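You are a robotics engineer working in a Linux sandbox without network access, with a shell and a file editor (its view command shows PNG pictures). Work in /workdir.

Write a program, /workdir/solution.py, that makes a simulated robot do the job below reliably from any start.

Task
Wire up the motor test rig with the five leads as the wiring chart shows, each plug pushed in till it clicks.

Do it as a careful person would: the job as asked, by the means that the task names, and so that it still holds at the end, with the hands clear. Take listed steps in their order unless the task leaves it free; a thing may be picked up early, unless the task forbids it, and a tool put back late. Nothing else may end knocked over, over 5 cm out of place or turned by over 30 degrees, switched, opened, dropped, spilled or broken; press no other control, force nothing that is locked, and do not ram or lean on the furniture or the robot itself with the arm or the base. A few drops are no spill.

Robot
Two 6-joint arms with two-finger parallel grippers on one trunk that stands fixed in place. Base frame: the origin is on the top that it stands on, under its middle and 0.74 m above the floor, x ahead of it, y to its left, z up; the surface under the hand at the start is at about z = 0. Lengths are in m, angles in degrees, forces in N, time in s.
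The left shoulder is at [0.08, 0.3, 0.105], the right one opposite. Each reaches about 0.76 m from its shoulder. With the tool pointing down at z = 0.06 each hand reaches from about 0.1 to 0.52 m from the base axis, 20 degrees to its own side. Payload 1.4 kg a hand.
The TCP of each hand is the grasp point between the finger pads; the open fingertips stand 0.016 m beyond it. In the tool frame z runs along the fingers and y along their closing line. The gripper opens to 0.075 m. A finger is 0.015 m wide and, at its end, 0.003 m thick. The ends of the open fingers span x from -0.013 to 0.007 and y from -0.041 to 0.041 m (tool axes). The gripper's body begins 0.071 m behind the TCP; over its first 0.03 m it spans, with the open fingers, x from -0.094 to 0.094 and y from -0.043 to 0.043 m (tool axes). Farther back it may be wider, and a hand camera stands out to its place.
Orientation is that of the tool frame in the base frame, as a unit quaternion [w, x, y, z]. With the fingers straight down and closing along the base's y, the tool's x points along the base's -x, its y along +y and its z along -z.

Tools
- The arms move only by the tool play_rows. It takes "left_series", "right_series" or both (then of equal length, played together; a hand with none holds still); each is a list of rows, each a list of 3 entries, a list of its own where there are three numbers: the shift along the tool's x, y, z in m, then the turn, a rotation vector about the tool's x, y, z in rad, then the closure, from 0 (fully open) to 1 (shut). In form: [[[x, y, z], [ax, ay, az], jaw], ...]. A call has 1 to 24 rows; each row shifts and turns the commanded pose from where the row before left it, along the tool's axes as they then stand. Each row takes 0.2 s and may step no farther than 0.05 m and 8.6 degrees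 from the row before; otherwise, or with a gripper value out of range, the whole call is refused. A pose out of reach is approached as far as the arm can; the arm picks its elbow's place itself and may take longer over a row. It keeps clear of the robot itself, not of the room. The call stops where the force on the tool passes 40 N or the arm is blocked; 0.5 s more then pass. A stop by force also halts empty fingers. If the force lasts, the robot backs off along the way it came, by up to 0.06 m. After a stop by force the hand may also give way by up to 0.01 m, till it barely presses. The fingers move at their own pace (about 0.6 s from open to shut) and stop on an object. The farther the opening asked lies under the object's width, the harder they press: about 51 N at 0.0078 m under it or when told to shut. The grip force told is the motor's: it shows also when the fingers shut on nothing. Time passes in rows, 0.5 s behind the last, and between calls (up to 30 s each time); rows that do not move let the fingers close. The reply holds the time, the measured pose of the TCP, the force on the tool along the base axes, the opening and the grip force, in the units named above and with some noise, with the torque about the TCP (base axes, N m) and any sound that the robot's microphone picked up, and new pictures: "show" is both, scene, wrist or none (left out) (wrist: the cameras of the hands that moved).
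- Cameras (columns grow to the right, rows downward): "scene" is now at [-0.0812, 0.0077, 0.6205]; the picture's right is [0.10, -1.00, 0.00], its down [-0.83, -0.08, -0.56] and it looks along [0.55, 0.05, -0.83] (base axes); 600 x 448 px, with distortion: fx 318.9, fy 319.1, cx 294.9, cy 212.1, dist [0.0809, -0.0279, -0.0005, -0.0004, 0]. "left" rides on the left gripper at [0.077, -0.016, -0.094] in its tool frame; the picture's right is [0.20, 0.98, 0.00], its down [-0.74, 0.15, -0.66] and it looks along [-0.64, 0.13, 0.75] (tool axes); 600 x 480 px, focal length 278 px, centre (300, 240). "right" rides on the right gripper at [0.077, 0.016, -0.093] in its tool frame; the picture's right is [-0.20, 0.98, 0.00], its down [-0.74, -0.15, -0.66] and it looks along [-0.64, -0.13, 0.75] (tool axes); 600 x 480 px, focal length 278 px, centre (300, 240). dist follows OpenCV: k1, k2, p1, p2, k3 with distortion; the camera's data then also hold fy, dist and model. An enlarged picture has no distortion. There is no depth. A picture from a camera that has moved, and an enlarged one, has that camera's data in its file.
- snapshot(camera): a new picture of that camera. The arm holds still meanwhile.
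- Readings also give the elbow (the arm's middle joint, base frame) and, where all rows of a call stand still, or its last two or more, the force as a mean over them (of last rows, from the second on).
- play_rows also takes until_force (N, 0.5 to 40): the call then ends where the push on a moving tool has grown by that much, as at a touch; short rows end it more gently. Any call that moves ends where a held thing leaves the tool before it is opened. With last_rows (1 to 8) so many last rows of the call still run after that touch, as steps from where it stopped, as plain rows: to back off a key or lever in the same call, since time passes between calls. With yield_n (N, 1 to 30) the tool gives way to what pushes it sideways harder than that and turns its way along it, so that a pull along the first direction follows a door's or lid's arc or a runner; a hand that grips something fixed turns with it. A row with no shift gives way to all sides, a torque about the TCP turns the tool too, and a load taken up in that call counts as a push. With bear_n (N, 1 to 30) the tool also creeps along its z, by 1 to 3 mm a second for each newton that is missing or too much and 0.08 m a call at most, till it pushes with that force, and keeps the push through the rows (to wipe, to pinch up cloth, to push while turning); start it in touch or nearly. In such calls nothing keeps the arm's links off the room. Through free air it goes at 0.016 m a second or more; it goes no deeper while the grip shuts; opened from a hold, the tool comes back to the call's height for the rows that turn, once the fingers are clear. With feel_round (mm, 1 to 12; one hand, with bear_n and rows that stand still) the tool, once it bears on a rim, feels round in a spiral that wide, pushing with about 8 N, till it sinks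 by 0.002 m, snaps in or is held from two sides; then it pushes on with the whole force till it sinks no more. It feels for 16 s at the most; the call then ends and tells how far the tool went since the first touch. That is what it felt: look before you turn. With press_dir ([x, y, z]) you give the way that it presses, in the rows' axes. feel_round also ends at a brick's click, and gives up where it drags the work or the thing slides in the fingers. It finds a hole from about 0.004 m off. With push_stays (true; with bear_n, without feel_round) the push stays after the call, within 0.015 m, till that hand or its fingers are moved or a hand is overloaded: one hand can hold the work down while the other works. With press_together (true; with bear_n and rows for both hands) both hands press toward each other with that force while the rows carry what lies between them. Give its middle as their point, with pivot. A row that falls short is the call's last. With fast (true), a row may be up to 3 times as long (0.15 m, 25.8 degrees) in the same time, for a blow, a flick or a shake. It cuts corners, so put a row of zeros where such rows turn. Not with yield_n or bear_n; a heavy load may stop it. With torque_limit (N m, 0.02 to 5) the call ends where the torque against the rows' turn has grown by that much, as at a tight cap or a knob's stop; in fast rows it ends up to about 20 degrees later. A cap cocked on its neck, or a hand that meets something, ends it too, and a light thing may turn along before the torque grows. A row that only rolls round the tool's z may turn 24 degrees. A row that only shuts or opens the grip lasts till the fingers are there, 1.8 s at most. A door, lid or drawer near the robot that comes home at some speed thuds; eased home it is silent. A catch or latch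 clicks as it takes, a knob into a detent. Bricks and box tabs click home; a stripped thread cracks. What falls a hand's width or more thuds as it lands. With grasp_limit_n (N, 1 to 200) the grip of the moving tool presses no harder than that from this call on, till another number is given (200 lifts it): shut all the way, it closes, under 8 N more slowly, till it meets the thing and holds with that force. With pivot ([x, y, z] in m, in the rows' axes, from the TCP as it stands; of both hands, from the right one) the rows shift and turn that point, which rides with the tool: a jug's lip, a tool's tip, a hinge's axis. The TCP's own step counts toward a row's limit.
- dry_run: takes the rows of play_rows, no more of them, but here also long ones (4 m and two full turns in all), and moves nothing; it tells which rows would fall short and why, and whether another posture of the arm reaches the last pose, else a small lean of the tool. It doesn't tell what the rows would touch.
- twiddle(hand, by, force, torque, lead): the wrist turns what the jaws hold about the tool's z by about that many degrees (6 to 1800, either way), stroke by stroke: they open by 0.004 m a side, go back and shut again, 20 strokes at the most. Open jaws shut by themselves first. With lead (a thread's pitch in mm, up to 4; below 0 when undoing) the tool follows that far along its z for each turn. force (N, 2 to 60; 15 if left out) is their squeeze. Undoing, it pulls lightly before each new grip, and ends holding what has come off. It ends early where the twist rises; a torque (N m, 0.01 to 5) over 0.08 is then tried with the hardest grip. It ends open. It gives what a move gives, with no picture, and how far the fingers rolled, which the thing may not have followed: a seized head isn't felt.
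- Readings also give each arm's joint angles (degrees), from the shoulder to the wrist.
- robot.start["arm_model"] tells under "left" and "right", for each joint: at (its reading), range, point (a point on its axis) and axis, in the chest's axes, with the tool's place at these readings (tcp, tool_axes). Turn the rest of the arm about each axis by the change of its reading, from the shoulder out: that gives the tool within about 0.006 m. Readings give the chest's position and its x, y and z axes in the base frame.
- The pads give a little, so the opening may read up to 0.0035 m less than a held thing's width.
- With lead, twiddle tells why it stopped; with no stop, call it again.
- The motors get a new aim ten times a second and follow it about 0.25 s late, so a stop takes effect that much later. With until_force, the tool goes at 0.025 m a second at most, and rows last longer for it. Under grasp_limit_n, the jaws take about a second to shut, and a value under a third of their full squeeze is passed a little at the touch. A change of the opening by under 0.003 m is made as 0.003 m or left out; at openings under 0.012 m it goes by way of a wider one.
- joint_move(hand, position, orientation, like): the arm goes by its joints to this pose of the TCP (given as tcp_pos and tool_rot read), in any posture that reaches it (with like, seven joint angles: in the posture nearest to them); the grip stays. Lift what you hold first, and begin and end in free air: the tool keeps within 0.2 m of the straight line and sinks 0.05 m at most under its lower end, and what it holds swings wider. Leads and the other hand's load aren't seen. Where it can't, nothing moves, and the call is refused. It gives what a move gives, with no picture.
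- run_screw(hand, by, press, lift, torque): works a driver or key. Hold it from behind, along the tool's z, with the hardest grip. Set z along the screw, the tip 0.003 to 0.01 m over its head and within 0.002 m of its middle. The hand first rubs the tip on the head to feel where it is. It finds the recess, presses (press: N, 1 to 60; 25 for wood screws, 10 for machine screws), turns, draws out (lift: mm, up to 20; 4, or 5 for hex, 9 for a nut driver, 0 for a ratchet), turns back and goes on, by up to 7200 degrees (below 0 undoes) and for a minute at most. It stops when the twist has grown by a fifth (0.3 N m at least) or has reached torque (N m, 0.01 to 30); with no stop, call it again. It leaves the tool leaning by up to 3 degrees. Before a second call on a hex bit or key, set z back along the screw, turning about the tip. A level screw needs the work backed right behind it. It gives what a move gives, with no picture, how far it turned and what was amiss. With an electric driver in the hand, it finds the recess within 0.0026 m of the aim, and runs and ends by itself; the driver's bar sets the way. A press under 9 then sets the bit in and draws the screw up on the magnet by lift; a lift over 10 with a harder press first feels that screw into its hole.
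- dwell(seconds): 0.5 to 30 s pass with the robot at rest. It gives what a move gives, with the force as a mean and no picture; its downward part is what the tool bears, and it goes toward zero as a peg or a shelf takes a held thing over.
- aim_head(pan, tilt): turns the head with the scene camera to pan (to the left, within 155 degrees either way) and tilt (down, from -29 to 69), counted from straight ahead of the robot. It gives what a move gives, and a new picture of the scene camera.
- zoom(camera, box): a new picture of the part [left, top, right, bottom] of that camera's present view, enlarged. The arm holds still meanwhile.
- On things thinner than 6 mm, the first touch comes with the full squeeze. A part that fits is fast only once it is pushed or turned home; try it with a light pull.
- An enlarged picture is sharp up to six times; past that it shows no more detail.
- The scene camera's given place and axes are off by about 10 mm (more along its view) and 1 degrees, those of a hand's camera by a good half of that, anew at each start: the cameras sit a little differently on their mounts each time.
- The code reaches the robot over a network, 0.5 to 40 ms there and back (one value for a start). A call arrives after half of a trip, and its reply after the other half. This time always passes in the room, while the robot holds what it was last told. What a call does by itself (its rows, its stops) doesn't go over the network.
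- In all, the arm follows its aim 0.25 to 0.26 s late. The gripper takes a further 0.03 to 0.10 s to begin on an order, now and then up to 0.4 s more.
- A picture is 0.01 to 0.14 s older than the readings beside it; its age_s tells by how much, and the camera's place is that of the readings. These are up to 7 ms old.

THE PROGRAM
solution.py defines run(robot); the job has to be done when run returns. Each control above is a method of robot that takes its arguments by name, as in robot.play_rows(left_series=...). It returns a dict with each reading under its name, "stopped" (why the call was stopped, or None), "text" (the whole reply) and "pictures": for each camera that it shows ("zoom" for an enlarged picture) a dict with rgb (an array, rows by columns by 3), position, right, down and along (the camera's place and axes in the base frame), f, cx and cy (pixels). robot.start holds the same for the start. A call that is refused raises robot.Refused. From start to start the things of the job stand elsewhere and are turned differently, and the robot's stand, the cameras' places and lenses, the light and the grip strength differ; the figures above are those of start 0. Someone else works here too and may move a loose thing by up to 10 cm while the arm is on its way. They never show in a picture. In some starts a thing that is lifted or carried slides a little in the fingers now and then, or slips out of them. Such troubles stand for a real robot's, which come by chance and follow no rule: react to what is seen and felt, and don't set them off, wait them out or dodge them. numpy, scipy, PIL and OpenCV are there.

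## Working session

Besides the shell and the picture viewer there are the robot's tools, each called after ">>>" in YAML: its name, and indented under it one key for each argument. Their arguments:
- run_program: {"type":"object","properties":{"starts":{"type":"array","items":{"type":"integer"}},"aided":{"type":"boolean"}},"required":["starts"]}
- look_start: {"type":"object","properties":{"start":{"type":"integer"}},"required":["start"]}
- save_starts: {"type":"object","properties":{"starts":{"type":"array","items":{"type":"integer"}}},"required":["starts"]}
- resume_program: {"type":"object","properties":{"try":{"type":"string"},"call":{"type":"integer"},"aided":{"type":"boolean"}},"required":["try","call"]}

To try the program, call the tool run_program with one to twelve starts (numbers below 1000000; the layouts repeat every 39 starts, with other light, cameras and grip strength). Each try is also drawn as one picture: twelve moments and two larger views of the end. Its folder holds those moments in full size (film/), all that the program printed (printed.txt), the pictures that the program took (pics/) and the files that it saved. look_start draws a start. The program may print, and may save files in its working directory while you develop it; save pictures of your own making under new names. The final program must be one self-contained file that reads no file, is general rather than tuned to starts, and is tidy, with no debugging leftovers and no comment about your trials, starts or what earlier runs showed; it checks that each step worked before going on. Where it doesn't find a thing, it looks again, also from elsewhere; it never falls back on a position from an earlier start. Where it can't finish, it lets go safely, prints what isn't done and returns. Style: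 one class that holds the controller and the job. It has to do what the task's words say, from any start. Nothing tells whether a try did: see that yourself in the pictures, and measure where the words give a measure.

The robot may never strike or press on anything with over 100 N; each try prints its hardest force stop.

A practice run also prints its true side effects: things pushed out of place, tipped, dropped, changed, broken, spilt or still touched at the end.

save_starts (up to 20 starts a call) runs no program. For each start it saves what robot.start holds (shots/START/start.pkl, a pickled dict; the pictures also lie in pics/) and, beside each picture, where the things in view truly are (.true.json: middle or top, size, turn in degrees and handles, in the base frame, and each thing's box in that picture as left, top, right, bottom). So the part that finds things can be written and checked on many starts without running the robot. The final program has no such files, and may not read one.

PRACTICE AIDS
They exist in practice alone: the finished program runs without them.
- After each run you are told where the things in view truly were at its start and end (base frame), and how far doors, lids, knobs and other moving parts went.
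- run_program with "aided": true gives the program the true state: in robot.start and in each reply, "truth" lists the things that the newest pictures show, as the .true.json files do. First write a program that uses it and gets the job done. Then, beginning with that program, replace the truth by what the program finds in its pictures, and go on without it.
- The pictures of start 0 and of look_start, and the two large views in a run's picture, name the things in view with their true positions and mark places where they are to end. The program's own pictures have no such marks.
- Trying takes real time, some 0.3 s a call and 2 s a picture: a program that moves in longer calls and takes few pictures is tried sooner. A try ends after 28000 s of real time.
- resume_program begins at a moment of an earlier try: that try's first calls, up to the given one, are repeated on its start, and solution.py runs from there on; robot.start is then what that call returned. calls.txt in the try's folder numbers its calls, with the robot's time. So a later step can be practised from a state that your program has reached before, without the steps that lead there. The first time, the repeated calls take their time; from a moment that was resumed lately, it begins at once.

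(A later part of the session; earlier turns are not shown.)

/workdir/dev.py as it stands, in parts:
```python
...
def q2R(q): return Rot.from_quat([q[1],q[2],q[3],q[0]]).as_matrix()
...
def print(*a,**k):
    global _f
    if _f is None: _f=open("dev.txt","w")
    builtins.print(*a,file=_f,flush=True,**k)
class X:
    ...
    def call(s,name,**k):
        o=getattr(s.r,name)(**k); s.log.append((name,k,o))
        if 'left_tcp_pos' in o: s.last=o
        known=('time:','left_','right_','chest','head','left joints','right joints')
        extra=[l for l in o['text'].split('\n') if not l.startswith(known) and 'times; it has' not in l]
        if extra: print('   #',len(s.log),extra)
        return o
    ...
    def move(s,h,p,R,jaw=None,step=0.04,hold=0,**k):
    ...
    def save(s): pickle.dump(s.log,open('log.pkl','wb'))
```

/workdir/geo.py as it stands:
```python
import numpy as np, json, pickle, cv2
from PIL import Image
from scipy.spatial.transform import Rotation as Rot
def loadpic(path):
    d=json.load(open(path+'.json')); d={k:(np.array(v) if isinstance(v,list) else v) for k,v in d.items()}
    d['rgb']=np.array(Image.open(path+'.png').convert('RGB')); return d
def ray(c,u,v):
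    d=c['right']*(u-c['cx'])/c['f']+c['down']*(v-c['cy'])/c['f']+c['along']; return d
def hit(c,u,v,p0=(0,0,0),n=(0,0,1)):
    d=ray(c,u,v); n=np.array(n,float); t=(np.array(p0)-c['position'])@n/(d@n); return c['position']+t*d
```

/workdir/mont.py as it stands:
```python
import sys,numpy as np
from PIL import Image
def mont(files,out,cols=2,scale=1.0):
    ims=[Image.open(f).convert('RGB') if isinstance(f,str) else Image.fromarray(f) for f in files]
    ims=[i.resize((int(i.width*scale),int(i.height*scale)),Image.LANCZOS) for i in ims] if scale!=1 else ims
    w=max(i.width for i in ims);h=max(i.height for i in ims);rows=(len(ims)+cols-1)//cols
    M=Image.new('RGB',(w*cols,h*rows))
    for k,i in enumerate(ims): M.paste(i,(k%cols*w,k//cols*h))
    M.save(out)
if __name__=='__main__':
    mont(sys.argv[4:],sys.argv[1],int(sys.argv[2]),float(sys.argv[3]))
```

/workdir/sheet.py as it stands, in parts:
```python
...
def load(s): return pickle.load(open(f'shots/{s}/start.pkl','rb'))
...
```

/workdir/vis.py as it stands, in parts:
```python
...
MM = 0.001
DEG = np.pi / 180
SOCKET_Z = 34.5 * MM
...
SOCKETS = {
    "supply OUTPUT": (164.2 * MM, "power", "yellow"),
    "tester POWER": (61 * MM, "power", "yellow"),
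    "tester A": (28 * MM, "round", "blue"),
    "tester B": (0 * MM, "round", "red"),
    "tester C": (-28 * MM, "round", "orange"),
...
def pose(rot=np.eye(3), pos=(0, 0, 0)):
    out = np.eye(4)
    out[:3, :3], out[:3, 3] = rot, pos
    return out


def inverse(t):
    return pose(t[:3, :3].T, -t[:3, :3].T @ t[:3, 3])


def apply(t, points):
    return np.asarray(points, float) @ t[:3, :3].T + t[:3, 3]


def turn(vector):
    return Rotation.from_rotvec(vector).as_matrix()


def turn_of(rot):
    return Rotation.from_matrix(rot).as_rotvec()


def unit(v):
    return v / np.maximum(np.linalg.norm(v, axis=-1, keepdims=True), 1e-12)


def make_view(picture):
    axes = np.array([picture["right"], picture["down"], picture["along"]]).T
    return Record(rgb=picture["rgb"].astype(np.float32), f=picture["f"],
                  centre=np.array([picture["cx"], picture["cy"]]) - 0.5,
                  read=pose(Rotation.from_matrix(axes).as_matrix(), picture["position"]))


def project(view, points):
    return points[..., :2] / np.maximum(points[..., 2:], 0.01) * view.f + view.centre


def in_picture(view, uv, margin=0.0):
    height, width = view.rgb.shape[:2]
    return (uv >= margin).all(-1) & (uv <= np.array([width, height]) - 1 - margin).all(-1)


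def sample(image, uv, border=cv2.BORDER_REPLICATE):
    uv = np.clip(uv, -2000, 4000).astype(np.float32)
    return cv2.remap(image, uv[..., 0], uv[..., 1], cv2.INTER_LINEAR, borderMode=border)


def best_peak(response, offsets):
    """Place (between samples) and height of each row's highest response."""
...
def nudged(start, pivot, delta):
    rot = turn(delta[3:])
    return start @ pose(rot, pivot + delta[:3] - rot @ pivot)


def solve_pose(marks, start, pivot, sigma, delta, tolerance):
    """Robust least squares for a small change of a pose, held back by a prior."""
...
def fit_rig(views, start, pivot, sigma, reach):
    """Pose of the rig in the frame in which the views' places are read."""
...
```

View /workdir/tmp/a.png

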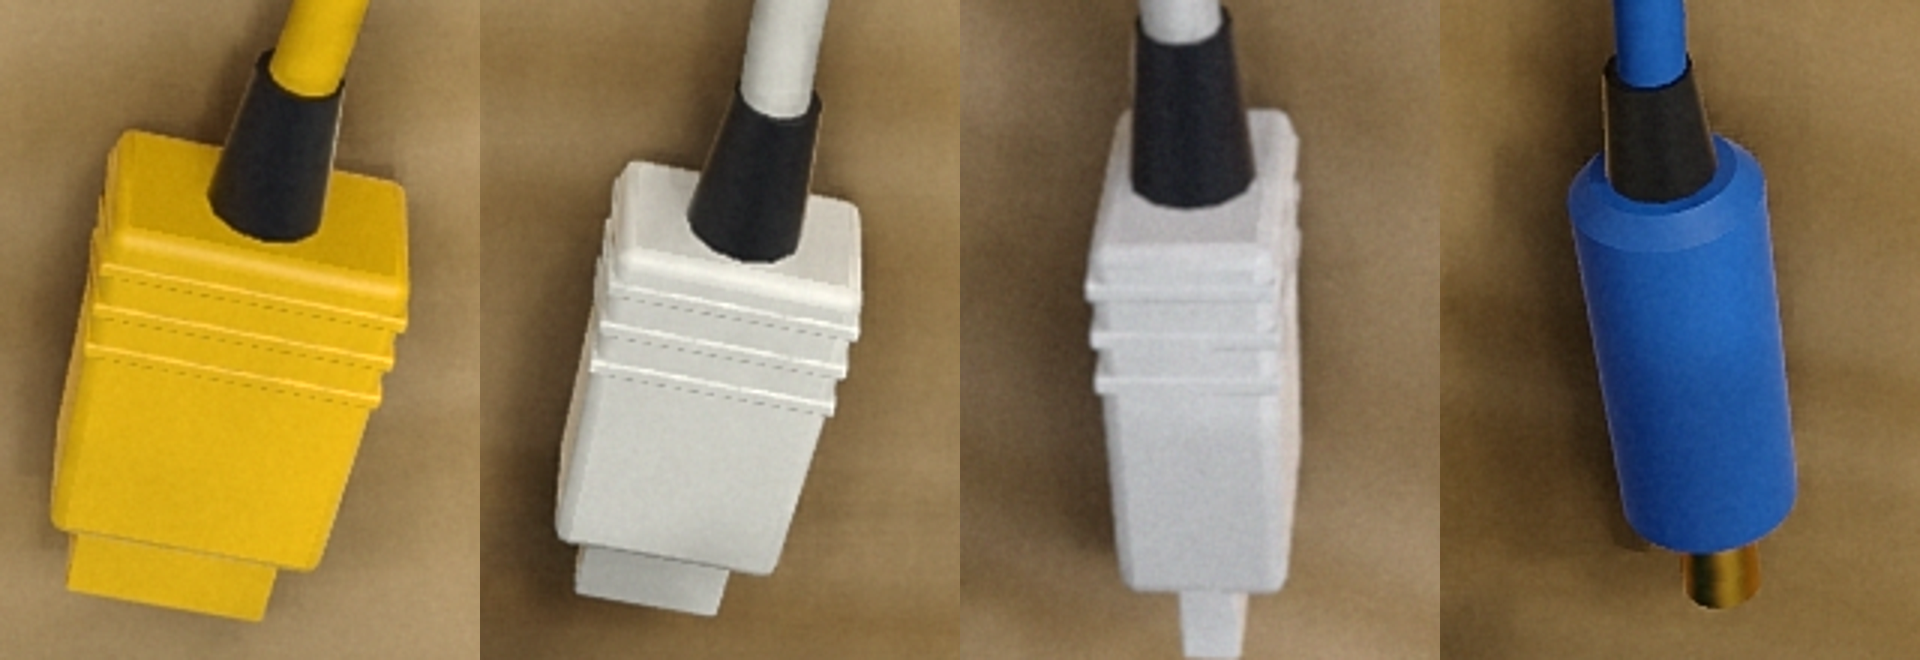

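```bash
cd /workdir; cat >> vis.py <<'E'


# Plug frame: origin at the shoulder that meets the socket's face, x towards the nose, y across the wide side.
# Body and nose are (length, width, height).
PLUGS = {
    "round": Record(body=np.array([28.0, 12.0, 12.0]) * MM, nose=np.array([8.0, 5.0, 5.0]) * MM),
    "power": Record(body=np.array([24.0, 17.4, 10.6]) * MM, nose=np.array([8.0, 13.5, 6.0]) * MM),
    "sensor": Record(body=np.array([25.0, 14.4, 9.6]) * MM, nose=np.array([7.0, 10.0, 3.5]) * MM),
}
BOOT = np.array([9.0, 3.3, 2.4]) * MM
TRIM = np.array([1.5, 1.2, 0.3, 3.0, 3.0, 1.0]) * MM
# Per lead: its kind of plug, and its colour as log(R/G), log(B/G) beyond the bench's.
LEADS = {
    "yellow": ("power", (0.06, -1.25)),
    "white": ("sensor", (-0.16, 0.27)),
    "blue": ("round", (-0.82, 0.9)),
    "red": ("round", (1.06, 0.28)),
    "orange": ("round", (0.57, -0.6)),
}


def lathe(*rings):
    angle = np.arange(32) * np.pi / 16
    return np.vstack([np.stack([x + 0 * angle, r * np.cos(angle), r * np.sin(angle)], 1) for x, r in rings])


def block(back, front, width, height, radius=0.0):
    signs = np.array(list(itertools.product((-1, 1), repeat=3)))
    ways = unit(np.array(list(itertools.product((0, 1), repeat=3))[1:], float))
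    corner = np.array([front - back, width, height]) / 2 - radius + radius * ways
    return (signs[:, None] * corner).reshape(-1, 3) + [(front + back) / 2, 0, 0]


def plug_parts(kind):
    """Convex parts of a plug, from the cord to the nose, each with the look of its surface."""
    (length, width, height), nose = PLUGS[kind].body, PLUGS[kind].nose
    chamfer, corner, rib, first, pitch, thick = TRIM
    end = -length - BOOT[0]
    parts = [(lathe((end - 12 * MM, 2.6 * MM), (end, 2.1 * MM)), "cord"),
             (lathe((end, BOOT[2]), (-length, BOOT[1])), "dark")]
    if kind == "round":
        r = width / 2
        return parts + [(lathe((-length, r - chamfer), (chamfer - length, r), (0, r)), "own"),
                        (lathe((0, nose[1] / 2), (nose[0], nose[1] / 2)), "gold")]
    ribs = [first - length + k * pitch for k in range(3)]
    return (parts + [(block(-length, 0, width, height, corner), "own")]
            + [(block(x - thick / 2, x + thick / 2, width + 2 * rib, height + 2 * rib), "own") for x in ribs]
            + [(block(0, *nose), "own")])


def colour_features(rgb):
    level = np.log(np.maximum(rgb, 0) + 6)
    return np.stack([level[..., 0] - level[..., 1], level[..., 2] - level[..., 1], level.max(-1)], -1)


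def bench_colour(rgb, usual=(0.16, -0.29, 4.95)):
    """Colour features of the wooden bench in a picture: the reference for light and colour cast."""
    features = colour_features(cv2.blur(rgb, (5, 5))[::3, ::3]).reshape(-1, 3)
    wood = np.array(usual)
    for a, b in ((0.13, 0.16), (0.06, 0.1)):
        near = (abs(features[:, 0] - wood[0]) < a) & (abs(features[:, 1] - wood[1]) < b) & (features[:, 2] > 4.0)
        if near.sum() > 300:
            wood = np.append(np.median(features[near, :2], 0), np.percentile(features[near, 2], 65))
    return wood


def ramp(x, low, high):
    return np.clip((x - low) / (high - low), 0, 1)


def likeness(rgb, wood, look):
    """How much (0 to 1) colours look like a lead's colour, like brass or like black rubber."""
    features = colour_features(rgb) - wood
    chroma, level = features[..., :2], features[..., 2]
    grey = ramp(np.linalg.norm(chroma - LEADS["white"][1], axis=-1), 0.24, 0.1)
    if look == "white":
        return grey * ramp(level, -0.6, -0.35)
    if look == "dark":
        return ramp(level, -0.45, -0.75) * ramp(np.linalg.norm(chroma - LEADS["white"][1], axis=-1), 0.36, 0.2)
    own = np.array((0.12, -0.75) if look == "gold" else LEADS[look][1])
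    along = chroma @ own / (own @ own)
    angle = abs(np.arctan2(chroma @ [-own[1], own[0]], chroma @ own))
    return ramp(along, 0.3, 0.65) * ramp(angle, 0.5, 0.3) * ramp(level, -1.5, -1.1)


def hull_of(view, to_camera, vertices):
    uv = project(view, apply(to_camera, vertices))
    order = cv2.convexHull(uv.astype(np.float32), returnPoints=False)[:, 0]
    edges = np.roll(uv[order], -1, 0) - uv[order]
    order = order[np.linalg.norm(edges, axis=1) > 1e-3]
    edges = np.roll(uv[order], -1, 0) - uv[order]
    normals = unit(edges[:, ::-1] * [1, -1])
    normals *= np.sign(((uv[order] - uv.mean(0)) * normals).sum())
    return Record(vertices=vertices[order], uv=uv[order], normals=normals, lengths=np.linalg.norm(edges, axis=1))


def outside(hull, uv):
    """Distance in pixels by which points lie outside a convex outline (below 0: inside)."""
    return (uv @ hull.normals.T - (hull.uv * hull.normals).sum(1)).max(-1)


def plug_marks(view, to_camera, colour, search, hidden=None):
    """Measures a plug's visible outline near where it is expected."""
    parts = plug_parts(LEADS[colour][0])
    hulls = [hull_of(view, to_camera, vertices) for vertices, _ in parts]
    from_behind = inverse(to_camera)[0, 3] < -0.014
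    scale = view.f / to_camera[2, 3]
    spacing, gap = max(1.5, 0.7 * MM * scale), max(1.5, 0.35 * MM * scale)
    offsets = np.linspace(-1, 1, 25) * max(search * scale, 1.5)
    out = []
    for i, (hull, (_, look)) in enumerate(zip(hulls, parts)):
        if look == "cord":
            continue
        run = np.concatenate([[0], np.cumsum(hull.lengths)])
        at = np.arange(0.5 * spacing, run[-1], spacing)
        k = np.searchsorted(run, at, side="right") - 1
        share = ((at - run[k]) / hull.lengths[k])[:, None]
        points = hull.vertices[k] * (1 - share) + np.roll(hull.vertices, -1, 0)[k] * share
        uv, normals = project(view, apply(to_camera, points)), hull.normals[k]
        keep = in_picture(view, uv, 4)
        for j, (other, (_, other_look)) in enumerate(zip(hulls, parts)):
            if j != i and (other_look == look or (j < i) == from_behind):
                keep &= outside(other, uv + 0.5 * gap * normals) > (0 if other_look == look else 0.6 * gap)
        if hidden is not None:
            keep &= ~hidden(points)
        if not keep.any():
            continue
        points, uv, normals = points[keep], uv[keep], normals[keep]
        line = uv[:, None] + offsets[:, None] * normals[:, None]
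        aside = normals[:, None]
        change = np.linalg.norm(sample(view.soft, line + aside) - sample(view.soft, line - aside), axis=-1)
        look = colour if look == "own" else look
        inner, outer = (likeness(sample(view.soft, line + k * gap * aside), view.wood, look) for k in (-1, 1))
        gate = ramp(inner - outer, 0.1, 0.5)
        offset, strength = best_peak(change * gate * (1 - 0.3 * (offsets / offsets[-1]) ** 2), offsets)
        weight = (strength > 8) * (0.5 if look == "gold" else 1.0)
        out.append((points, normals, uv + offset[:, None] * normals, weight, np.full(len(points), i)))
    if not out:
        return None
    points, normals, found, weight, part = (np.concatenate(column) for column in zip(*out))
    return Record(view=view, points=points, normals=normals, found=found, weight=weight, part=part, scale=scale)


def fit_plug(view, start, colour, sigma, searches, hidden=None):
    """Refines a plug's pose, given in the camera's frame; tells what share of its outline is confirmed."""
    pivot, delta = np.array([-0.014, 0, 0]), np.zeros(6)
    for search in searches:
        marks = plug_marks(view, nudged(start, pivot, delta), colour, search, hidden)
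        if marks is None:
            return Record(pose=start, agree=0.0)
        marks.to_camera = np.eye(4)
        tolerance = max(0.8, 0.4 * search * marks.scale)
        delta, spread = solve_pose([marks], start, pivot, sigma, delta, tolerance)
    fits = (marks.weight > 0) & (abs(marks.miss) < max(1.0, 0.25 * MM * marks.scale))
    return Record(pose=nudged(start, pivot, delta), agree=fits.mean(), spread=spread, marks=marks, delta=delta)


def plug_probes(kind):
    """Points that show a lying plug's own colour, its dark boot, and the free bench around it."""
    (length, width, _), nose = PLUGS[kind].body, PLUGS[kind].nose
    xs = np.linspace(-length + 2.5 * MM, -1.5 * MM, 6)
    own = [(x, y * (width / 2 - 1.8 * MM), 0) for x in xs for y in (-1, 0, 1)]
    boot = [(-length - k * BOOT[0], 0, 0) for k in (0.2, 0.45, 0.7)]
    around = [(x, y * (width / 2 + 4.5 * MM), 0) for x in xs for y in (-1, 1)]
    around += [(nose[0] + 7 * MM, y * 4 * MM, 0) for y in (-1, 0, 1)]
    return np.array(own), np.array(boot), np.array(around)


def spot_plugs(view, to_camera, colour, centre, half):
    """Plugs of one colour that lie within a window of the bench: (score, pose in the rig's frame), best first."""
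    kind, step = LEADS[colour][0], 1.0 * MM
    length, _, height = PLUGS[kind].body
    xs, ys = (np.arange(c - h, c + h, step) for c, h in zip(centre, half))
    x, y = np.meshgrid(xs, ys)
    cam = apply(to_camera, np.stack([x, y, 0 * x + height / 2], -1))
    uv = project(view, cam)
    seen = in_picture(view, uv) & (cam[..., 2] > 0.03)
    flat = sample(view.soft, uv)
    own, dark = (cv2.blur((likeness(flat, view.wood, look) * seen).astype(np.float32), (2, 2))
                 for look in (colour, "dark"))
    thick = cv2.blur(own, (9, 9))
    rows, columns = np.nonzero(thick[::2, ::2] > 0.6)
    if not len(rows):
        return []
    if len(rows) > 4000:
        rows, columns = (a[:: len(rows) // 4000 + 1] for a in (rows, columns))
    places = np.stack([columns, rows], 1) * 2.0
    yaws = np.arange(36) * 10 * DEG
    scores = np.zeros((len(yaws), len(places)))
    for k, yaw in enumerate(yaws):
        rot = turn([0, 0, yaw])[:2, :2]
        body, boot, around = (places[:, None] + (p[:, :2] + [length / 2, 0]) @ rot.T / step for p in plug_probes(kind))
        scores[k] = (sample(own, body).mean(1) - sample(own, around).mean(1)
                     + 0.5 * (sample(dark, boot) - sample(own, boot)).mean(1))
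    found = []
    while len(found) < 5 and scores.max() > 0.45:
        k, i = np.unravel_index(scores.argmax(), scores.shape)
        middle = np.array([xs[0], ys[0], height / 2]) + np.append(places[i], 0) * step
        rot = turn([0, 0, yaws[k]])
        found.append((scores[k, i], pose(rot, middle + rot[:, 0] * length / 2)))
        offset = (places - places[i]) * step @ rot[:2, :2]
        scores[:, (abs(offset[:, 0]) < 0.8 * length) & (abs(offset[:, 1]) < 9 * MM)] = 0
    return found
E
python3 - <<'E'
s=open('/workdir/vis.py').read()
s=s.replace('''    return Record(rgb=picture["rgb"].astype(np.float32), f=picture["f"],
''','''    rgb = picture["rgb"].astype(np.float32)
    return Record(rgb=rgb, soft=cv2.GaussianBlur(rgb, (0, 0), 0.7), wood=bench_colour(rgb), f=picture["f"],
''')
open('/workdir/vis.py','w').write(s)
E
cat > draw.py <<'E'
import numpy as np,cv2
def draw_plug(V,view,T,colour,marks=None,k=3,half=None,gain=1.3):
    c=V.project(view,V.apply(T,[-0.014,0,0])); half=half or int(0.03*view.f/T[2,3]); k=k if k else 200/half
    A=np.array([[k,0,(half-c[0])*k],[0,k,(half-c[1])*k]])
    im=cv2.warpAffine(np.clip(view.rgb*gain,0,255).astype(np.uint8),A,(int(2*half*k),)*2,flags=cv2.INTER_CUBIC)
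    tr=lambda uv:((uv@A[:,:2].T+A[:,2])*16).astype(np.int32)
    if marks is None:
        for vs,look in V.plug_parts(V.LEADS[colour][0])[1:]:
            cv2.polylines(im,[tr(V.hull_of(view,T,vs).uv)],True,(0,255,0),1,cv2.LINE_AA,4)
    else:
        for p,w,q in zip(tr(V.project(view,V.apply(T,marks.points))),marks.weight,tr(marks.found)):
            cv2.circle(im,tuple(p),16,(0,255,0) if w>0 else (255,0,255),-1,cv2.LINE_AA,4)
            if w>0: cv2.line(im,tuple(p),tuple(q),(0,255,255),1,cv2.LINE_AA,4)
    return im
E
cat > t_plug.py <<'E'
import vis as V
from vis import *
from geo import loadpic
from draw import *
from mont import mont
import pickle,time,glob,json
np.set_printoptions(precision=2,suppress=True,linewidth=200)
res=pickle.load(open('tmp/rig.pkl','rb'))
out=[];ims=[]
for s in (0,2,11,15,19,23,28,32):
    log=pickle.load(open(f'runs/006_start{s}/log.pkl','rb'))
    r=res[s,'scene']; rig=pose(turn([0,0,turn_of(r.pose[:3,:3])[2]]),[*r.pose[:2,3],0])
    for i in (11,13,16,18,26,28):
        w=make_view(list(log[i][2]['pictures'].values())[0]); z=make_view(log[i+1][2]['pictures']['zoom'])
        q=fit_rig([w],rig,apply(inverse(rig),apply(w.read,[0,-0.02,0.12])),np.array([.015,.015,.015,.07,.07,.07]),0.045)
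        ok=q is not None and (q.agree>0.8).sum()>=3
        M=inverse(z.read)@(q.pose if ok else rig)
        cam=inverse(M); d=cam[:3,2]; c=cam[:3,3]-d*cam[2,3]/d[2]
        for col in LEADS:
            t=time.time()
            for sc,T in spot_plugs(z,M,col,c[:2],(0.09,0.09)):
                sg=np.array([.005,.005,.005,.1 if LEADS[col][0]!='round' else 1e-4,.1,.2])
                f=fit_plug(z,M@T,col,sg,np.array([4,3,2,1.5,1,0.7,0.5])*MM)
                if f.agree==0: continue
                P=cam@f.pose
                if f.agree>0.6: out.append((s,i,col,f,cam,ok))
                if s in(0,) : print(s,i,col,'%.2f %.2f'%(sc,f.agree),P[:3,3]*1000,Rotation.from_matrix(P[:3,:3]).as_euler('xyz',degrees=True),'%.2f'%(time.time()-t),ok)
                if s in (0,28) and sc>0.7: ims.append(draw_plug(V,z,f.pose,col,f.marks,k=0))
pickle.dump(out,open('tmp/plug.pkl','wb'));print(len(out),np.mean([o[3].agree for o in out]))
mont(ims[:10]+ims[-10:],'tmp/a.png',5,0.9)
E
python3 t_plug.py
```

```text
0 11 yellow 0.81 0.35 [-86.04 210.55  -0.91] [  0.78  -0.07 154.34] 0.05 True
0 11 yellow 0.53 0.11 [-103.89  156.98    5.93] [ -0.61  -0.05 177.61] 0.08 True
0 11 orange 0.84 0.10 [-50.2   63.6    6.49] [  -0.      1.4  -100.25] 0.03 True
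0 11 orange 0.55 0.97 [-45.36  73.49   6.2 ] [0.33 2.88 2.99] 0.05 True
0 13 yellow 1.48 0.82 [-95.61 154.21   3.91] [  0.98   4.19 -24.99] 0.06 True
0 13 yellow 1.47 0.58 [-70.86 200.08   1.61] [ -0.46   1.05 -24.45] 0.10 True
0 13 yellow 0.64 0.51 [-71.06 200.04   2.63] [  0.95  -0.73 -24.48] 0.14 True
0 13 yellow 0.55 0.11 [-76.14 190.81   7.57] [-12.53 -19.87 -54.43] 0.18 True
0 16 white 0.60 0.17 [-47.07 -28.04   5.1 ] [ -1.86  -3.78 154.11] 0.05 True
0 18 white 1.50 0.91 [-35.51 -32.31   6.02] [ -0.44   2.24 -10.69] 0.06 True
0 18 white 1.19 0.89 [-38.58 -79.38   3.08] [ 0.11  0.64 -7.57] 0.09 True
0 18 orange 0.80 0.64 [-80.24  19.58   5.85] [   0.99   -8.06 -174.02] 0.04 True
0 26 blue 1.27 0.43 [   4.46 -163.65    5.47] [ -0.15   2.21 -87.67] 0.06 True
0 26 blue 1.09 0.28 [   4.83 -238.17    5.11] [  0.35   6.06 -83.46] 0.09 True
0 26 blue 1.08 0.04 [  24.45 -240.55    4.58] [ -0.08   2.55 -83.7 ] 0.12 True
0 26 blue 1.00 0.11 [  11.27 -175.6     3.18] [ 0.18  2.11 69.53] 0.16 True
0 26 blue 0.91 0.61 [ -74.38 -198.37    6.37] [  -0.08   -8.34 -158.89] 0.19 True
0 28 blue 1.46 0.78 [ -34.25 -131.63   -2.25] [-0.07  3.82 17.98] 0.06 False
0 28 blue 1.34 0.75 [ -21.42 -182.92    0.02] [-0.19  5.44 16.1 ] 0.08 False
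0 28 blue 1.27 0.41 [  29.35 -165.16    5.16] [ -0.04   2.24 -92.29] 0.11 False
0 28 blue 1.06 0.28 [  28.24 -164.2     6.18] [ 1.93 -9.24 96.5 ] 0.14 False
0 28 blue 0.95 0.31 [  29.36 -168.37    4.96] [ 1.98  9.57 73.36] 0.16 False
72 0.7732492575897587
```

View /workdir/tmp/a.png

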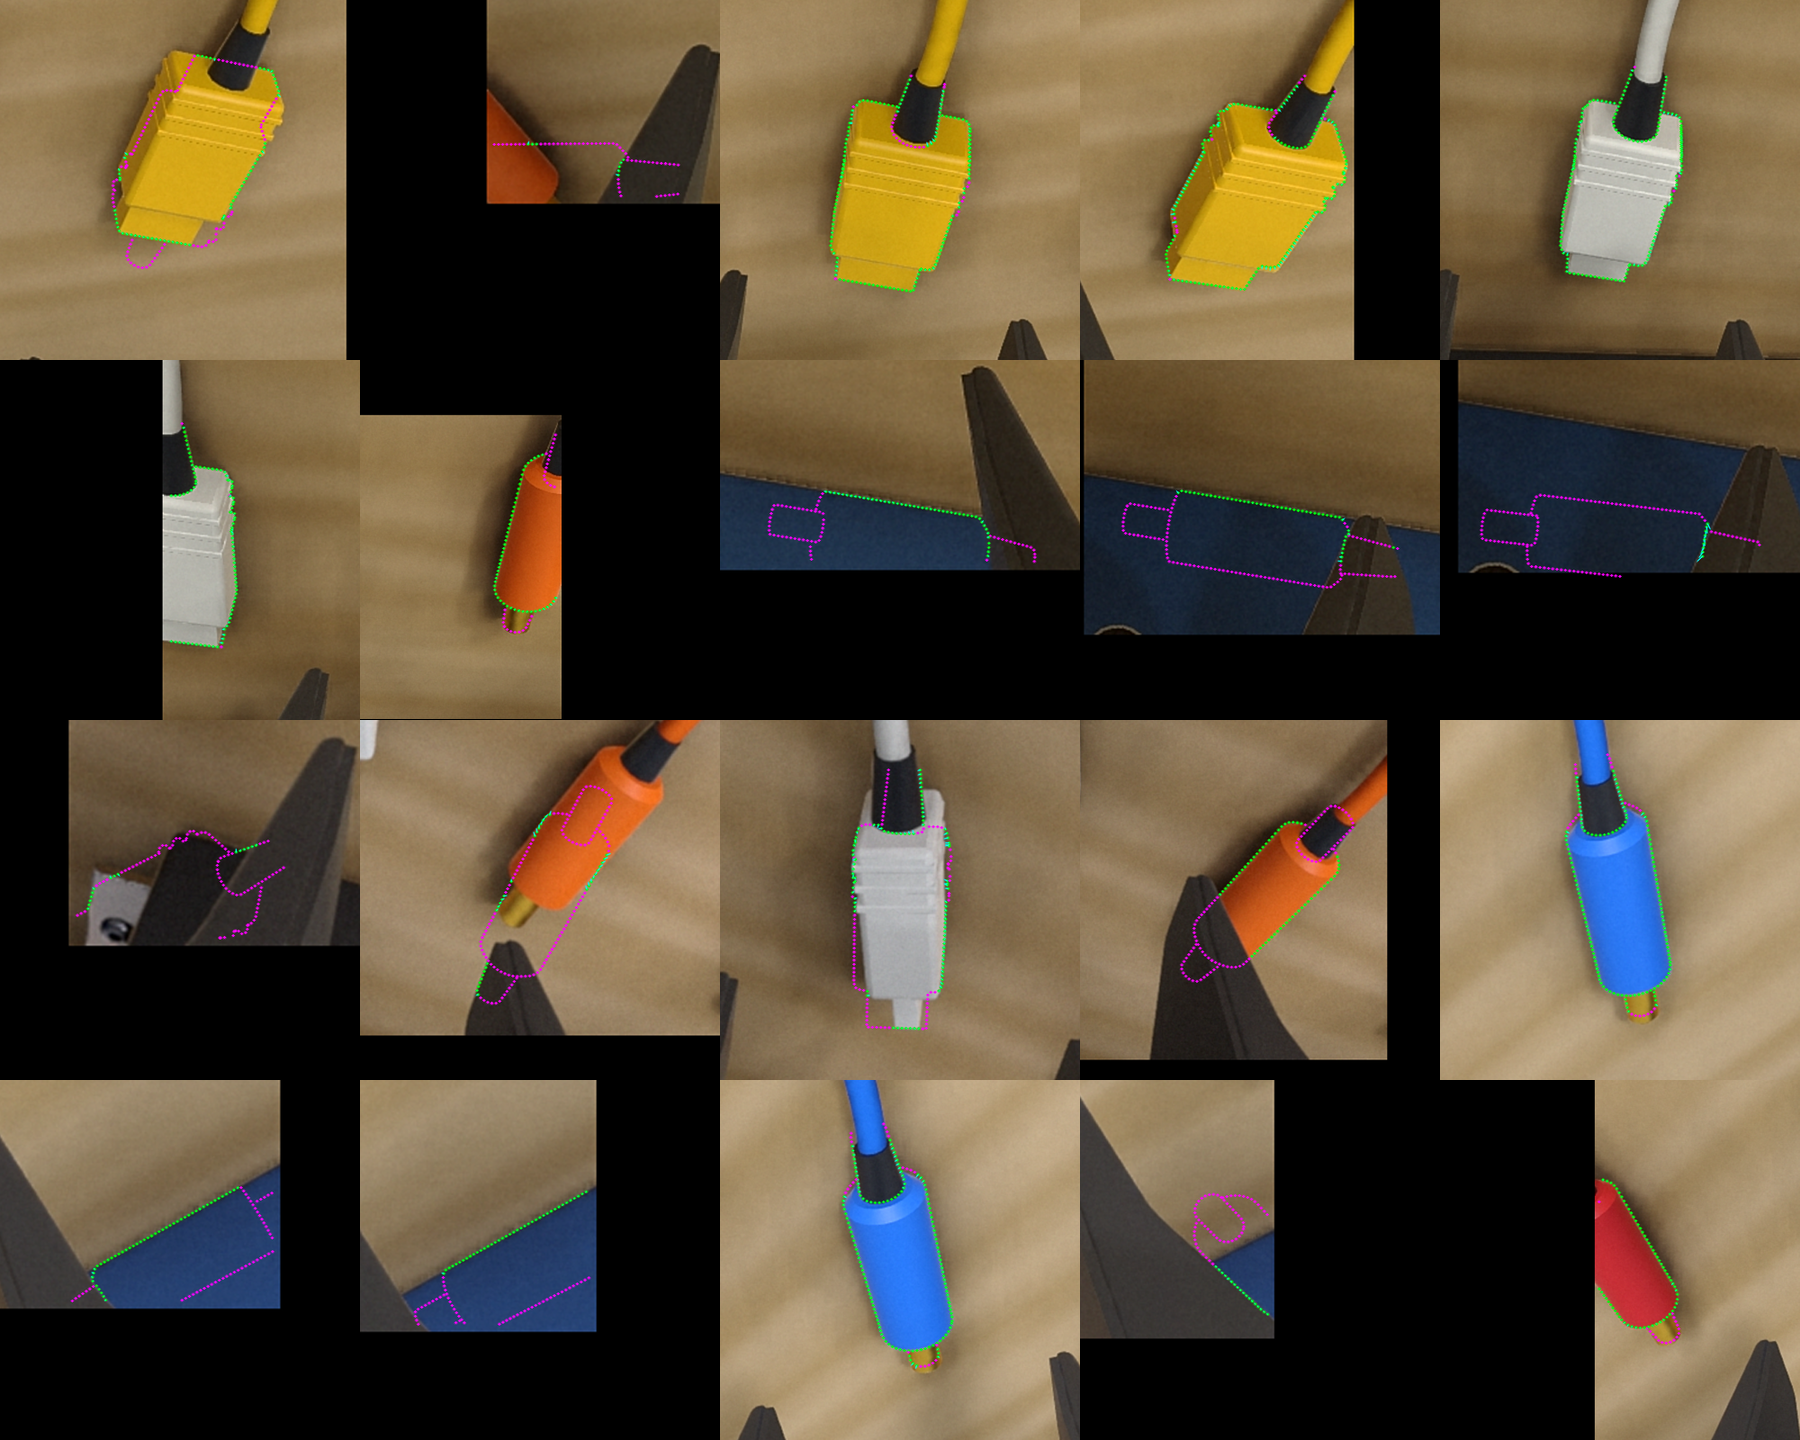

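```bash
cd /workdir; cat > t_plug.py <<'E'
import vis as V
from vis import *
from draw import *
from mont import mont
import pickle,time,glob,json
from scipy.optimize import least_squares
from scipy.sparse import lil_matrix
np.set_printoptions(precision=2,suppress=True,linewidth=200)
res=pickle.load(open('tmp/rig.pkl','rb'))
data=[]
for s in (0,2,11,15,19,23,28,32):
    log=pickle.load(open(f'runs/006_start{s}/log.pkl','rb'))
    r=res[s,'scene']; rig=pose(turn([0,0,turn_of(r.pose[:3,:3])[2]]),[*r.pose[:2,3],0])
    for i in (11,13,16,18,26,28):
        w=make_view(list(log[i][2]['pictures'].values())[0]); z=make_view(log[i+1][2]['pictures']['zoom'])
        q=fit_rig([w],rig,apply(inverse(rig),apply(w.read,[0,-0.02,0.12])),np.array([.015,.015,.015,.07,.07,.07]),0.045)
        ok=q is not None and (q.agree>0.8).sum()>=3
        M=inverse(z.read)@(q.pose if ok else rig)
        cam=inverse(M); d=cam[:3,:3]@[(300-z.centre[0])/z.f,(240-z.centre[1])/z.f,1]; c=cam[:3,3]-d*cam[2,3]/d[2]
        for col in LEADS:
            for sc,T in spot_plugs(z,M,col,c[:2],(0.09,0.09)):
                if sc<1.0 or T[0,3]>0 or not in_picture(z,project(z,apply(M@T,[[.012,0,0],[-.04,0,0],[-.02,.012,0],[-.02,-.012,0]]))).all(): continue
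                if s==28 and col=='white': T=T@pose(turn([np.pi/2,0,0]),[0,0,.002])
                data.append([s,col,z,M@T,cam,ok])
print(len(data))
names=[('round',0),('round',3),('round',4)]+[(k,j) for k in('power','sensor') for j in range(6)]
def get(): return np.concatenate([np.concatenate([PLUGS[k].body,PLUGS[k].nose]) for k in PLUGS]+[BOOT,TRIM])/MM
def put(p):
    for i,k in enumerate(PLUGS): PLUGS[k].body[:]=p[6*i:6*i+3]*MM; PLUGS[k].nose[:]=p[6*i+3:6*i+6]*MM
    BOOT[:]=p[18:21]*MM; TRIM[:]=p[21:27]*MM
PLUGS['round'].nose[0]=9*MM;PLUGS['round'].body[0]=27*MM;BOOT[0]=8*MM
for it in range(3):
    fits=[]
    for d in data:
        s,col,z,T,cam,ok=d
        sg=np.array([.005,.005,.005,.1 if LEADS[col][0]!='round' else 1e-4,.1,.2])
        f=fit_plug(z,T,col,sg,np.array([4,3,2,1.5,1,0.7,0.7])*MM)
        if f.agree>0.55: fits.append((d,f)); d[3]=f.pose
    print(len(fits),np.mean([f.agree for d,f in fits]))
    p0=get();n=len(p0)
    def fun(x):
        p=p0+x[:n];p[1]=p[2]=12;p[5]=p[4];put(p)
        parts={k:plug_parts(k) for k in PLUGS};out=[]
        for i,(d,f) in enumerate(fits):
            T=nudged(f.pose,np.array([-.014,0,0]),x[n+6*i:n+6*i+6]*[MM,MM,MM,DEG,DEG,DEG]);m=f.marks;g=m.weight>0;r=np.zeros(len(g))
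            for j,(vs,_) in enumerate(parts[LEADS[d[1]][0]]):
                k=m.part==j
                if k.any(): r[k]=(m.found[k]*m.normals[k]).sum(1)-(m.normals[k]@project(d[2],apply(T,vs)).T).max(1)
            out.append(r[g])
        out.append(np.array([p[0]+p[3]-36,p[6]+p[9]-32,p[12]+p[15]-32])*3);out.append(x[:n]*0.3);out.append(x[n:]*0.03)
        return np.concatenate(out)
    N=n+6*len(fits);J=lil_matrix((len(fun(np.zeros(N))),N),dtype=int);a=0
    for i,(d,f) in enumerate(fits): c=(f.marks.weight>0).sum();J[a:a+c,:n]=1;J[a:a+c,n+6*i:n+6*i+6]=1;a+=c
    J[a:a+3,:n]=1;a+=3
    for i in range(N):J[a+i,i]=1
    r=least_squares(fun,np.zeros(N),jac_sparsity=J,loss='soft_l1',f_scale=0.4,max_nfev=12,diff_step=None,x_scale='jac',tr_options=dict(atol=1e-8,btol=1e-8,maxiter=500))
    fun(r.x);p=get();print(p[:6],p[6:12],p[12:18],p[18:21],p[21:],np.median(abs(r.fun)))
for k in PLUGS:
    A=np.array([[*(d[4]@f.pose)[:3,3]*1000,*Rotation.from_matrix((d[4]@f.pose)[:3,:3]).as_euler('xyz',degrees=True)] for d,f in fits if d[5] and LEADS[d[1]][0]==k and d[0]!=28])
    print(k,len(A),'z,roll,pitch med',np.median(A[:,2:5],0),'sd',A[:,2:5].std(0))
mont([draw_plug(V,d[2],f.pose,d[1],f.marks,k=0) for d,f in fits[::7]][:10],'tmp/a.png',5,0.9)
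E
time python3 t_plug.py
```

```text
60
59 0.8515215688180651
[26.51 12.   12.    8.86  5.19  5.19] [23.39 17.45 10.48  6.82 13.07  6.11] [23.3  14.26  9.17  6.97  9.51  3.12] [8.11 3.15 2.27] [1.74 1.09 0.14 2.48 2.95 0.99] 0.19493318221063305
59 0.9531469397632971
[26.49 12.   12.    8.87  5.25  5.25] [23.36 17.46 10.54  6.78 12.98  6.11] [23.24 14.28  9.19  6.95  9.47  3.23] [8.35 3.14 2.25] [1.78 1.13 0.12 2.39 2.95 0.83] 0.18227096501544793
59 0.9493415588302111
[26.49 12.   12.    8.89  5.24  5.24] [23.35 17.45 10.55  6.77 12.96  6.11] [23.21 14.28  9.19  6.93  9.45  3.23] [8.44 3.14 2.25] [1.79 1.15 0.12 2.4  2.94 0.8 ] 0.180242485593908
round 16 z,roll,pitch med [2.5  0.   0.17] sd [1.96 0.02 0.68]
power 10 z,roll,pitch med [ 6.46  0.57 -0.87] sd [1.5  0.79 0.31]
sensor 13 z,roll,pitch med [10.    0.47  1.1 ] sd [1.8  0.39 0.99]
real	0m32.612s
user	0m35.732s
sys	0m0.792s
```

```bash
cd /workdir; python3 - <<'E'
s=open('/workdir/vis.py').read()
s=s.replace('[28.0, 12.0, 12.0]','[25.9, 11.7, 11.7]').replace('[8.0, 5.0, 5.0]','[8.7, 5.1, 5.1]').replace('[24.0, 17.4, 10.6]','[23.6, 17.6, 10.6]').replace('[8.0, 13.5, 6.0]','[6.9, 13.05, 6.15]').replace('[25.0, 14.4, 9.6]','[24.0, 14.75, 9.5]').replace('[7.0, 10.0, 3.5]','[7.15, 9.75, 3.35]').replace('[9.0, 3.3, 2.4]','[8.4, 3.15, 2.25]').replace('[1.5, 1.2, 0.3, 3.0, 3.0, 1.0]','[1.75, 1.15, 0.15, 2.4, 3.0, 0.8]')
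open('/workdir/vis.py','w').write(s)
E
cat > t_held.py <<'E'
import vis as V
from vis import *
from draw import *
from mont import mont
from dev import q2R
import pickle
np.set_printoptions(precision=2,suppress=True,linewidth=200)
log=pickle.load(open('runs/005_start0/log.pkl','rb'))
def tool(o,h='left'): return pose(q2R(o[h+'_tool_rot']),o[h+'_tcp_pos'])
eul=lambda T:Rotation.from_matrix(T[:3,:3]).as_euler('xyz',degrees=True)
rig=pose(pos=(0.398,0.066,0))
w=make_view(log[14][2]['pictures']['left']);z=make_view(log[15][2]['pictures']['zoom'])
q=fit_rig([w],rig,apply(inverse(rig),tool(log[13][2])[:3,3]),np.array([.015,.015,.015,.07,.07,.07]),0.045);print(q.agree,q.pose[:3,3],eul(q.pose))
M=inverse(z.read)@q.pose
sc,T=spot_plugs(z,M,'orange',(-0.065,0.02),(0.03,0.03))[0]
sg=np.array([.005,.005,.005,1e-4,.1,.2]);ims=[]
f=fit_plug(z,M@T,'orange',sg,np.array([4,3,2,1.5,1,0.7,0.5])*MM);ims.append(draw_plug(V,z,f.pose,'orange',f.marks,k=0))
mount=inverse(tool(log[13][2]))@w.read
print('in rig',(inverse(M)@f.pose)[:3,3]*1e3,eul(inverse(M)@f.pose),'in tool',(mount@f.pose)[:3,3]*1e3,f.agree)
P=f.pose
for i in (17,19,25,26):
    z=make_view(log[i][2]['pictures']['zoom'])
    f=fit_plug(z,P,'orange',sg*[1,1,1,1,.5,.5],np.array([3,2,1.5,1,0.7,0.5])*MM);P=f.pose;ims.append(draw_plug(V,z,f.pose,'orange',f.marks,k=0))
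    print(i,'in tool',(mount@P)[:3,3]*1e3,(mount@P)[:3,0],f.agree,np.sqrt(np.diag(f.spread))*[1e3,1e3,1e3,57,57,57])
mont(ims,'tmp/a.png',5,0.95)
R=q.pose
for i in range(26,112):
    if log[i][0]!='zoom' or i==27: continue
    z=make_view(log[i][2]['pictures']['zoom']); tl=z.read@inverse(mount)
    q=fit_rig([z],R,apply(inverse(R),tl[:3,3]),np.array([.004,.004,.004,.02,.02,.02]),0.02 if i==26 else 0);R=q.pose
    tip=apply(inverse(R)@z.read@P,[0.0087,0,0])
    tr=inverse(R)@tl
    if i%4==2: print(i,'tip',tip*1e3,'read',tl[:3,3]*1e3,'tcp-read',(tr[:3,3]-tl[:3,3])*1e3,eul(R),q.agree[1:6])
E
python3 t_held.py
```

```text
[1.1 0.  1.  0.  0.  1.1 0.  0.  0.  0. ] [ 0.4   0.07 -0.01] [-1.6   5.94 -1.38]
in rig [-56.85  21.55   2.87] [-0.08 -2.91  3.14] in tool [-14.7   -6.22  22.19] 0.88
17 in tool [-13.67  -5.41  21.76] [-0.95 -0.01  0.31] 0.6434108527131783 [0.28 0.05 0.2  0.01 0.2  0.11]
19 in tool [-13.99  -5.28  22.15] [-0.95 -0.01  0.31] 0.59375 [0.28 0.05 0.2  0.01 0.2  0.13]
25 in tool [-13.97  -5.31  22.11] [-0.95 -0.01  0.31] 0.5891472868217055 [0.28 0.05 0.2  0.01 0.21 0.14]
26 in tool [-15.04  -5.41  23.33] [-0.96 -0.02  0.29] 0.6518518518518519 [0.64 0.11 0.47 0.01 0.44 0.27]
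26 tip [-28.95 -31.62  29.41] read [339.89  40.31  44.09] tcp-read [-399.46  -67.56    2.29] [-1.44  4.17 -1.32] [1.1 1.  0.  1.  1.1]
```

View /workdir/tmp/a.png

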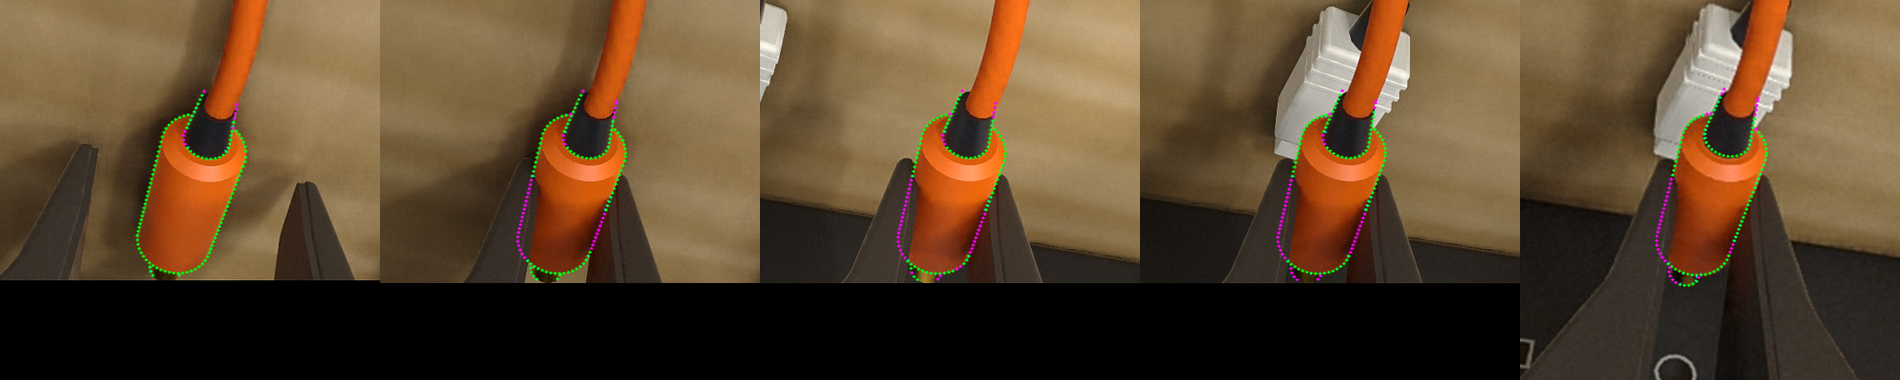

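```bash
cd /workdir; sed -i 's/if i%4==2: print/if i%6==3: print/' t_held.py; python3 t_held.py | tail -14 | cut -c1-170; cat >> dev.py <<'E'

import vis as V
from vis import *
eul=lambda T:Rotation.from_matrix(T[:3,:3]).as_euler('xyz',degrees=True)
def zoom_at(x,h,uv,k):
    w,hh=600/k,480/k; l=min(max(uv[0]-w/2,0),600-w); t=min(max(uv[1]-hh/2,0),480-hh)
    return make_view(x.call('zoom',camera=h,box=[l,t,l+w,t+hh])['pictures']['zoom'])
def tool(x,h): p,R=x.pose(h); return pose(R,p)
E
cat > solution.py <<'E'
import sys; sys.path.insert(0,'/workdir')
from dev import *
from dev import print
def run(robot):
    x=X(robot); h='left'; col='orange'; sock='tester C'
    x.cmd[h]=(np.array([0.3413,0.036,0.0407]),None)
    # rebuild the command's orientation from the logged error
    pm,Rm=x.pose(h); x.cmd[h]=(x.cmd[h][0],turn(-np.array([-0.23,0.14,-0.03])*DEG)@Rm); x.jaw[h]=1
    w=make_view(x.call('snapshot',camera=h)['pictures'][h]); mount=inverse(tool(x,h))@w.read
    rig=pose(turn(np.array([-1.4,4.2,-1.3])*DEG),(0.399,0.066,-0.005))
    ax=np.array([-0.95,-0.01,0.31]);ax=unit(ax);yy=unit(np.cross(np.cross(ax,[0,1,0]),ax))
    P=inverse(mount)@pose(np.array([ax,yy,np.cross(ax,yy)]).T,np.array([-13.97,-5.31,22.11])*MM)
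    S=np.array([0,SOCKETS[sock][0],SOCKET_Z]); first=[1]
    def look():
        nonlocal rig,P
        z=zoom_at(x,h,(290,230),2); tl=z.read@inverse(mount)
        q=fit_rig([z],rig,apply(inverse(rig),tl[:3,3]),np.array([.004,.004,.004,.02,.02,.02]),0.02 if first else 0);rig=q.pose;first.clear()
        y=zoom_at(x,h,(290,215),4.5)
        f=fit_plug(y,P,col,np.array([.002,.002,.002,1e-4,.05,.05]),np.array([2,1,0.7,0.5])*MM);P=f.pose
        T=inverse(rig)@z.read@P
        print('     tip',(apply(T,[0.0087,0,0])-S)*1e3,'ang',eul(T)[1:],'inhand',(mount@P)[:3,3]*1e3,'%.2f'%f.agree,q.agree[1:6],'rig',eul(rig))
        return T,z
    def servo(gap,n,off=(0,0)):
        for i in range(n):
            T,z=look(); tip=apply(T,[0.0087,0,0]); e=S+[-gap,off[0],off[1]]-tip
            rv=np.cross(T[:3,0],[1,0,0])
            if abs(e[1:]).max()<0.0005 and abs(e[0])<0.002 and np.linalg.norm(rv)<1.5*DEG: break
            D=rig[:3,:3]@turn(rv)@rig[:3,:3].T; pm,Rm=x.pose(h); tb=apply(rig,tip)
            dp=rig[:3,:3]@e+(D-np.eye(3))@(pm-tb)
            x.move(h,x.cmd[h][0]+dp,D@x.cmd[h][1],hold=1)
    servo(0.012,5); servo(0.004,8)
    for i in range(22):
        d=rig[:3,0]*(0.002 if i<8 else 0.003)
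        o=x.move(h,x.cmd[h][0]+d,x.cmd[h][1],hold=1); look()
        if 'click' in o['text'] or o['stopped']: break
    x.call('snapshot',camera='scene')
    x.save()
E
```

```text
33 tip [-28.98 -31.76  29.47] read [340.29  40.68  44.11] tcp-read [-399.88  -68.06    2.35] [-1.44  4.12 -1.26] [1.1 1.  0.  1.  1.1]
39 tip [-28.95 -31.75  29.31] read [341.01  41.81  44.15] tcp-read [-400.58  -69.2     2.14] [-1.46  4.18 -1.16] [1.1 1.  0.  1.  1.1]
45 tip [-28.95 -31.74  29.21] read [340.24  40.87  43.93] tcp-read [-399.81  -68.26    2.25] [-1.45  4.2  -1.31] [1.1 1.  0.  1.  1.1]
51 tip [-28.98 -31.83  29.25] read [339.88  40.13  43.96] tcp-read [-399.47  -67.55    2.28] [-1.43  4.16 -1.28] [1.1 1.  0.  1.  1.1]
57 tip [-28.54 -33.83  28.91] read [340.48  38.05  43.42] tcp-read [-399.6   -67.35    2.47] [-1.41  4.12 -1.24] [1.1  1.   0.   1.   0.95]
63 tip [-27.23 -35.36  32.32] read [341.82  36.69  46.9 ] tcp-read [-399.66  -67.5     2.35] [-1.44  3.99 -1.3 ] [1.1  1.   0.   1.   1.05]
69 tip [-27.7  -35.04  32.7 ] read [341.25  37.    47.39] tcp-read [-399.51  -67.57    2.36] [-1.47  3.94 -1.38] [1.1 1.  0.  1.  1.1]
75 tip [-27.84 -35.19  32.75] read [341.37  36.88  47.3 ] tcp-read [-399.77  -67.52    2.46] [-1.43  4.   -1.28] [1.1  1.   0.   1.   1.05]
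81 tip [-27.22 -35.94  32.78] read [341.83  36.03  47.13] tcp-read [-399.64  -67.44    2.64] [-1.46  3.85 -1.3 ] [1.1  1.   0.   0.85 1.  ]
87 tip [-28.08 -38.5   31.26] read [340.72  33.67  45.64] tcp-read [-399.5   -67.74    2.42] [-1.47  4.15 -1.41] [1.1  1.   0.4  0.65 0.7 ]
93 tip [-31.64 -38.37  28.36] read [337.32  33.66  43.35] tcp-read [-399.57  -67.56    1.99] [-1.4   4.19 -1.24] [1.1  1.   0.   0.65 0.55]
99 tip [-31.82 -38.4   28.1 ] read [337.19  33.7   43.12] tcp-read [-399.63  -67.68    1.94] [-1.41  4.26 -1.29] [1.1  1.   0.   0.65 0.5 ]
105 tip [-31.63 -38.44  27.84] read [337.91  34.45  42.86] tcp-read [-400.17  -68.59    1.94] [-1.5   4.3  -1.31] [1.1  1.   0.   0.65 0.5 ]
111 tip [-31.95 -38.14  25.55] read [338.41  35.2   40.66] tcp-read [-400.94  -68.99    1.96] [-1.42  4.36 -1.04] [1.1  1.   0.   0.65 0.45]
```

>>> resume_program:
  try: "runs/005_start0"
  call: 24

```text
start 0: the program ran to its end; ended at 51 s after 107 calls; force stops 0; side effects: rig orange lead b is still touched; picture: runs/007_start0/film.png
truly, at the start (base frame, m): yellow lead middle [0.213, 0.294, 0.003]; yellow plug middle [0.311, 0.276, 0.006], turned -115.0 degrees; yellow plug middle [0.288, 0.229, 0.006], turned -115.0 degrees; orange lead middle [0.239, 0.114, 0.003]; orange plug middle [0.341, 0.141, 0.006], turned -83.0 degrees; orange plug middle [0.328, 0.093, 0.006], turned -87.0 degrees; white lead middle [0.252, 0.032, 0.003]; white plug middle [0.35, 0.04, 0.005], turned -101.0 degrees; white plug middle [0.344, -0.008, 0.005], turned -98.0 degrees; blue lead middle [0.233, -0.132, 0.003]; blue plug middle [0.314, -0.073, 0.006], turned -68.0 degrees; blue plug middle [0.333, -0.121, 0.006], turned -68.0 degrees; red lead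 middle [0.248, -0.228, 0.003]; red plug middle [0.339, -0.187, 0.006], turned -80.0 degrees; red plug middle [0.347, -0.238, 0.006], turned -80.0 degrees; scrap tray middle [0.357, -0.42, 0.015], turned -90.0 degrees
truly, at the end (base frame, m): yellow lead middle [0.213, 0.294, 0.003]; yellow plug middle [0.311, 0.276, 0.006], turned -115.0 degrees; yellow plug middle [0.288, 0.229, 0.006], turned -115.0 degrees; orange lead middle [0.265, 0.071, 0.018]; orange plug middle [0.341, 0.143, 0.006], turned -69.0 degrees; orange plug middle [0.373, 0.044, 0.038], turned -91.0 degrees; white lead middle [0.252, 0.032, 0.003]; white plug middle [0.35, 0.04, 0.005], turned -101.0 degrees; white plug middle [0.344, -0.008, 0.005], turned -98.0 degrees; blue lead middle [0.233, -0.132, 0.003]; blue plug middle [0.314, -0.073, 0.006], turned -68.0 degrees; blue plug middle [0.333, -0.121, 0.006], turned -68.0 degrees; red lead middle [0.248, -0.228, 0.003]; red plug middle [0.339, -0.187, 0.006], turned -80.0 degrees; red plug middle [0.347, -0.238, 0.006], turned -80.0 degrees; scrap tray middle [0.357, -0.42, 0.015], turned -90.0 degrees
```

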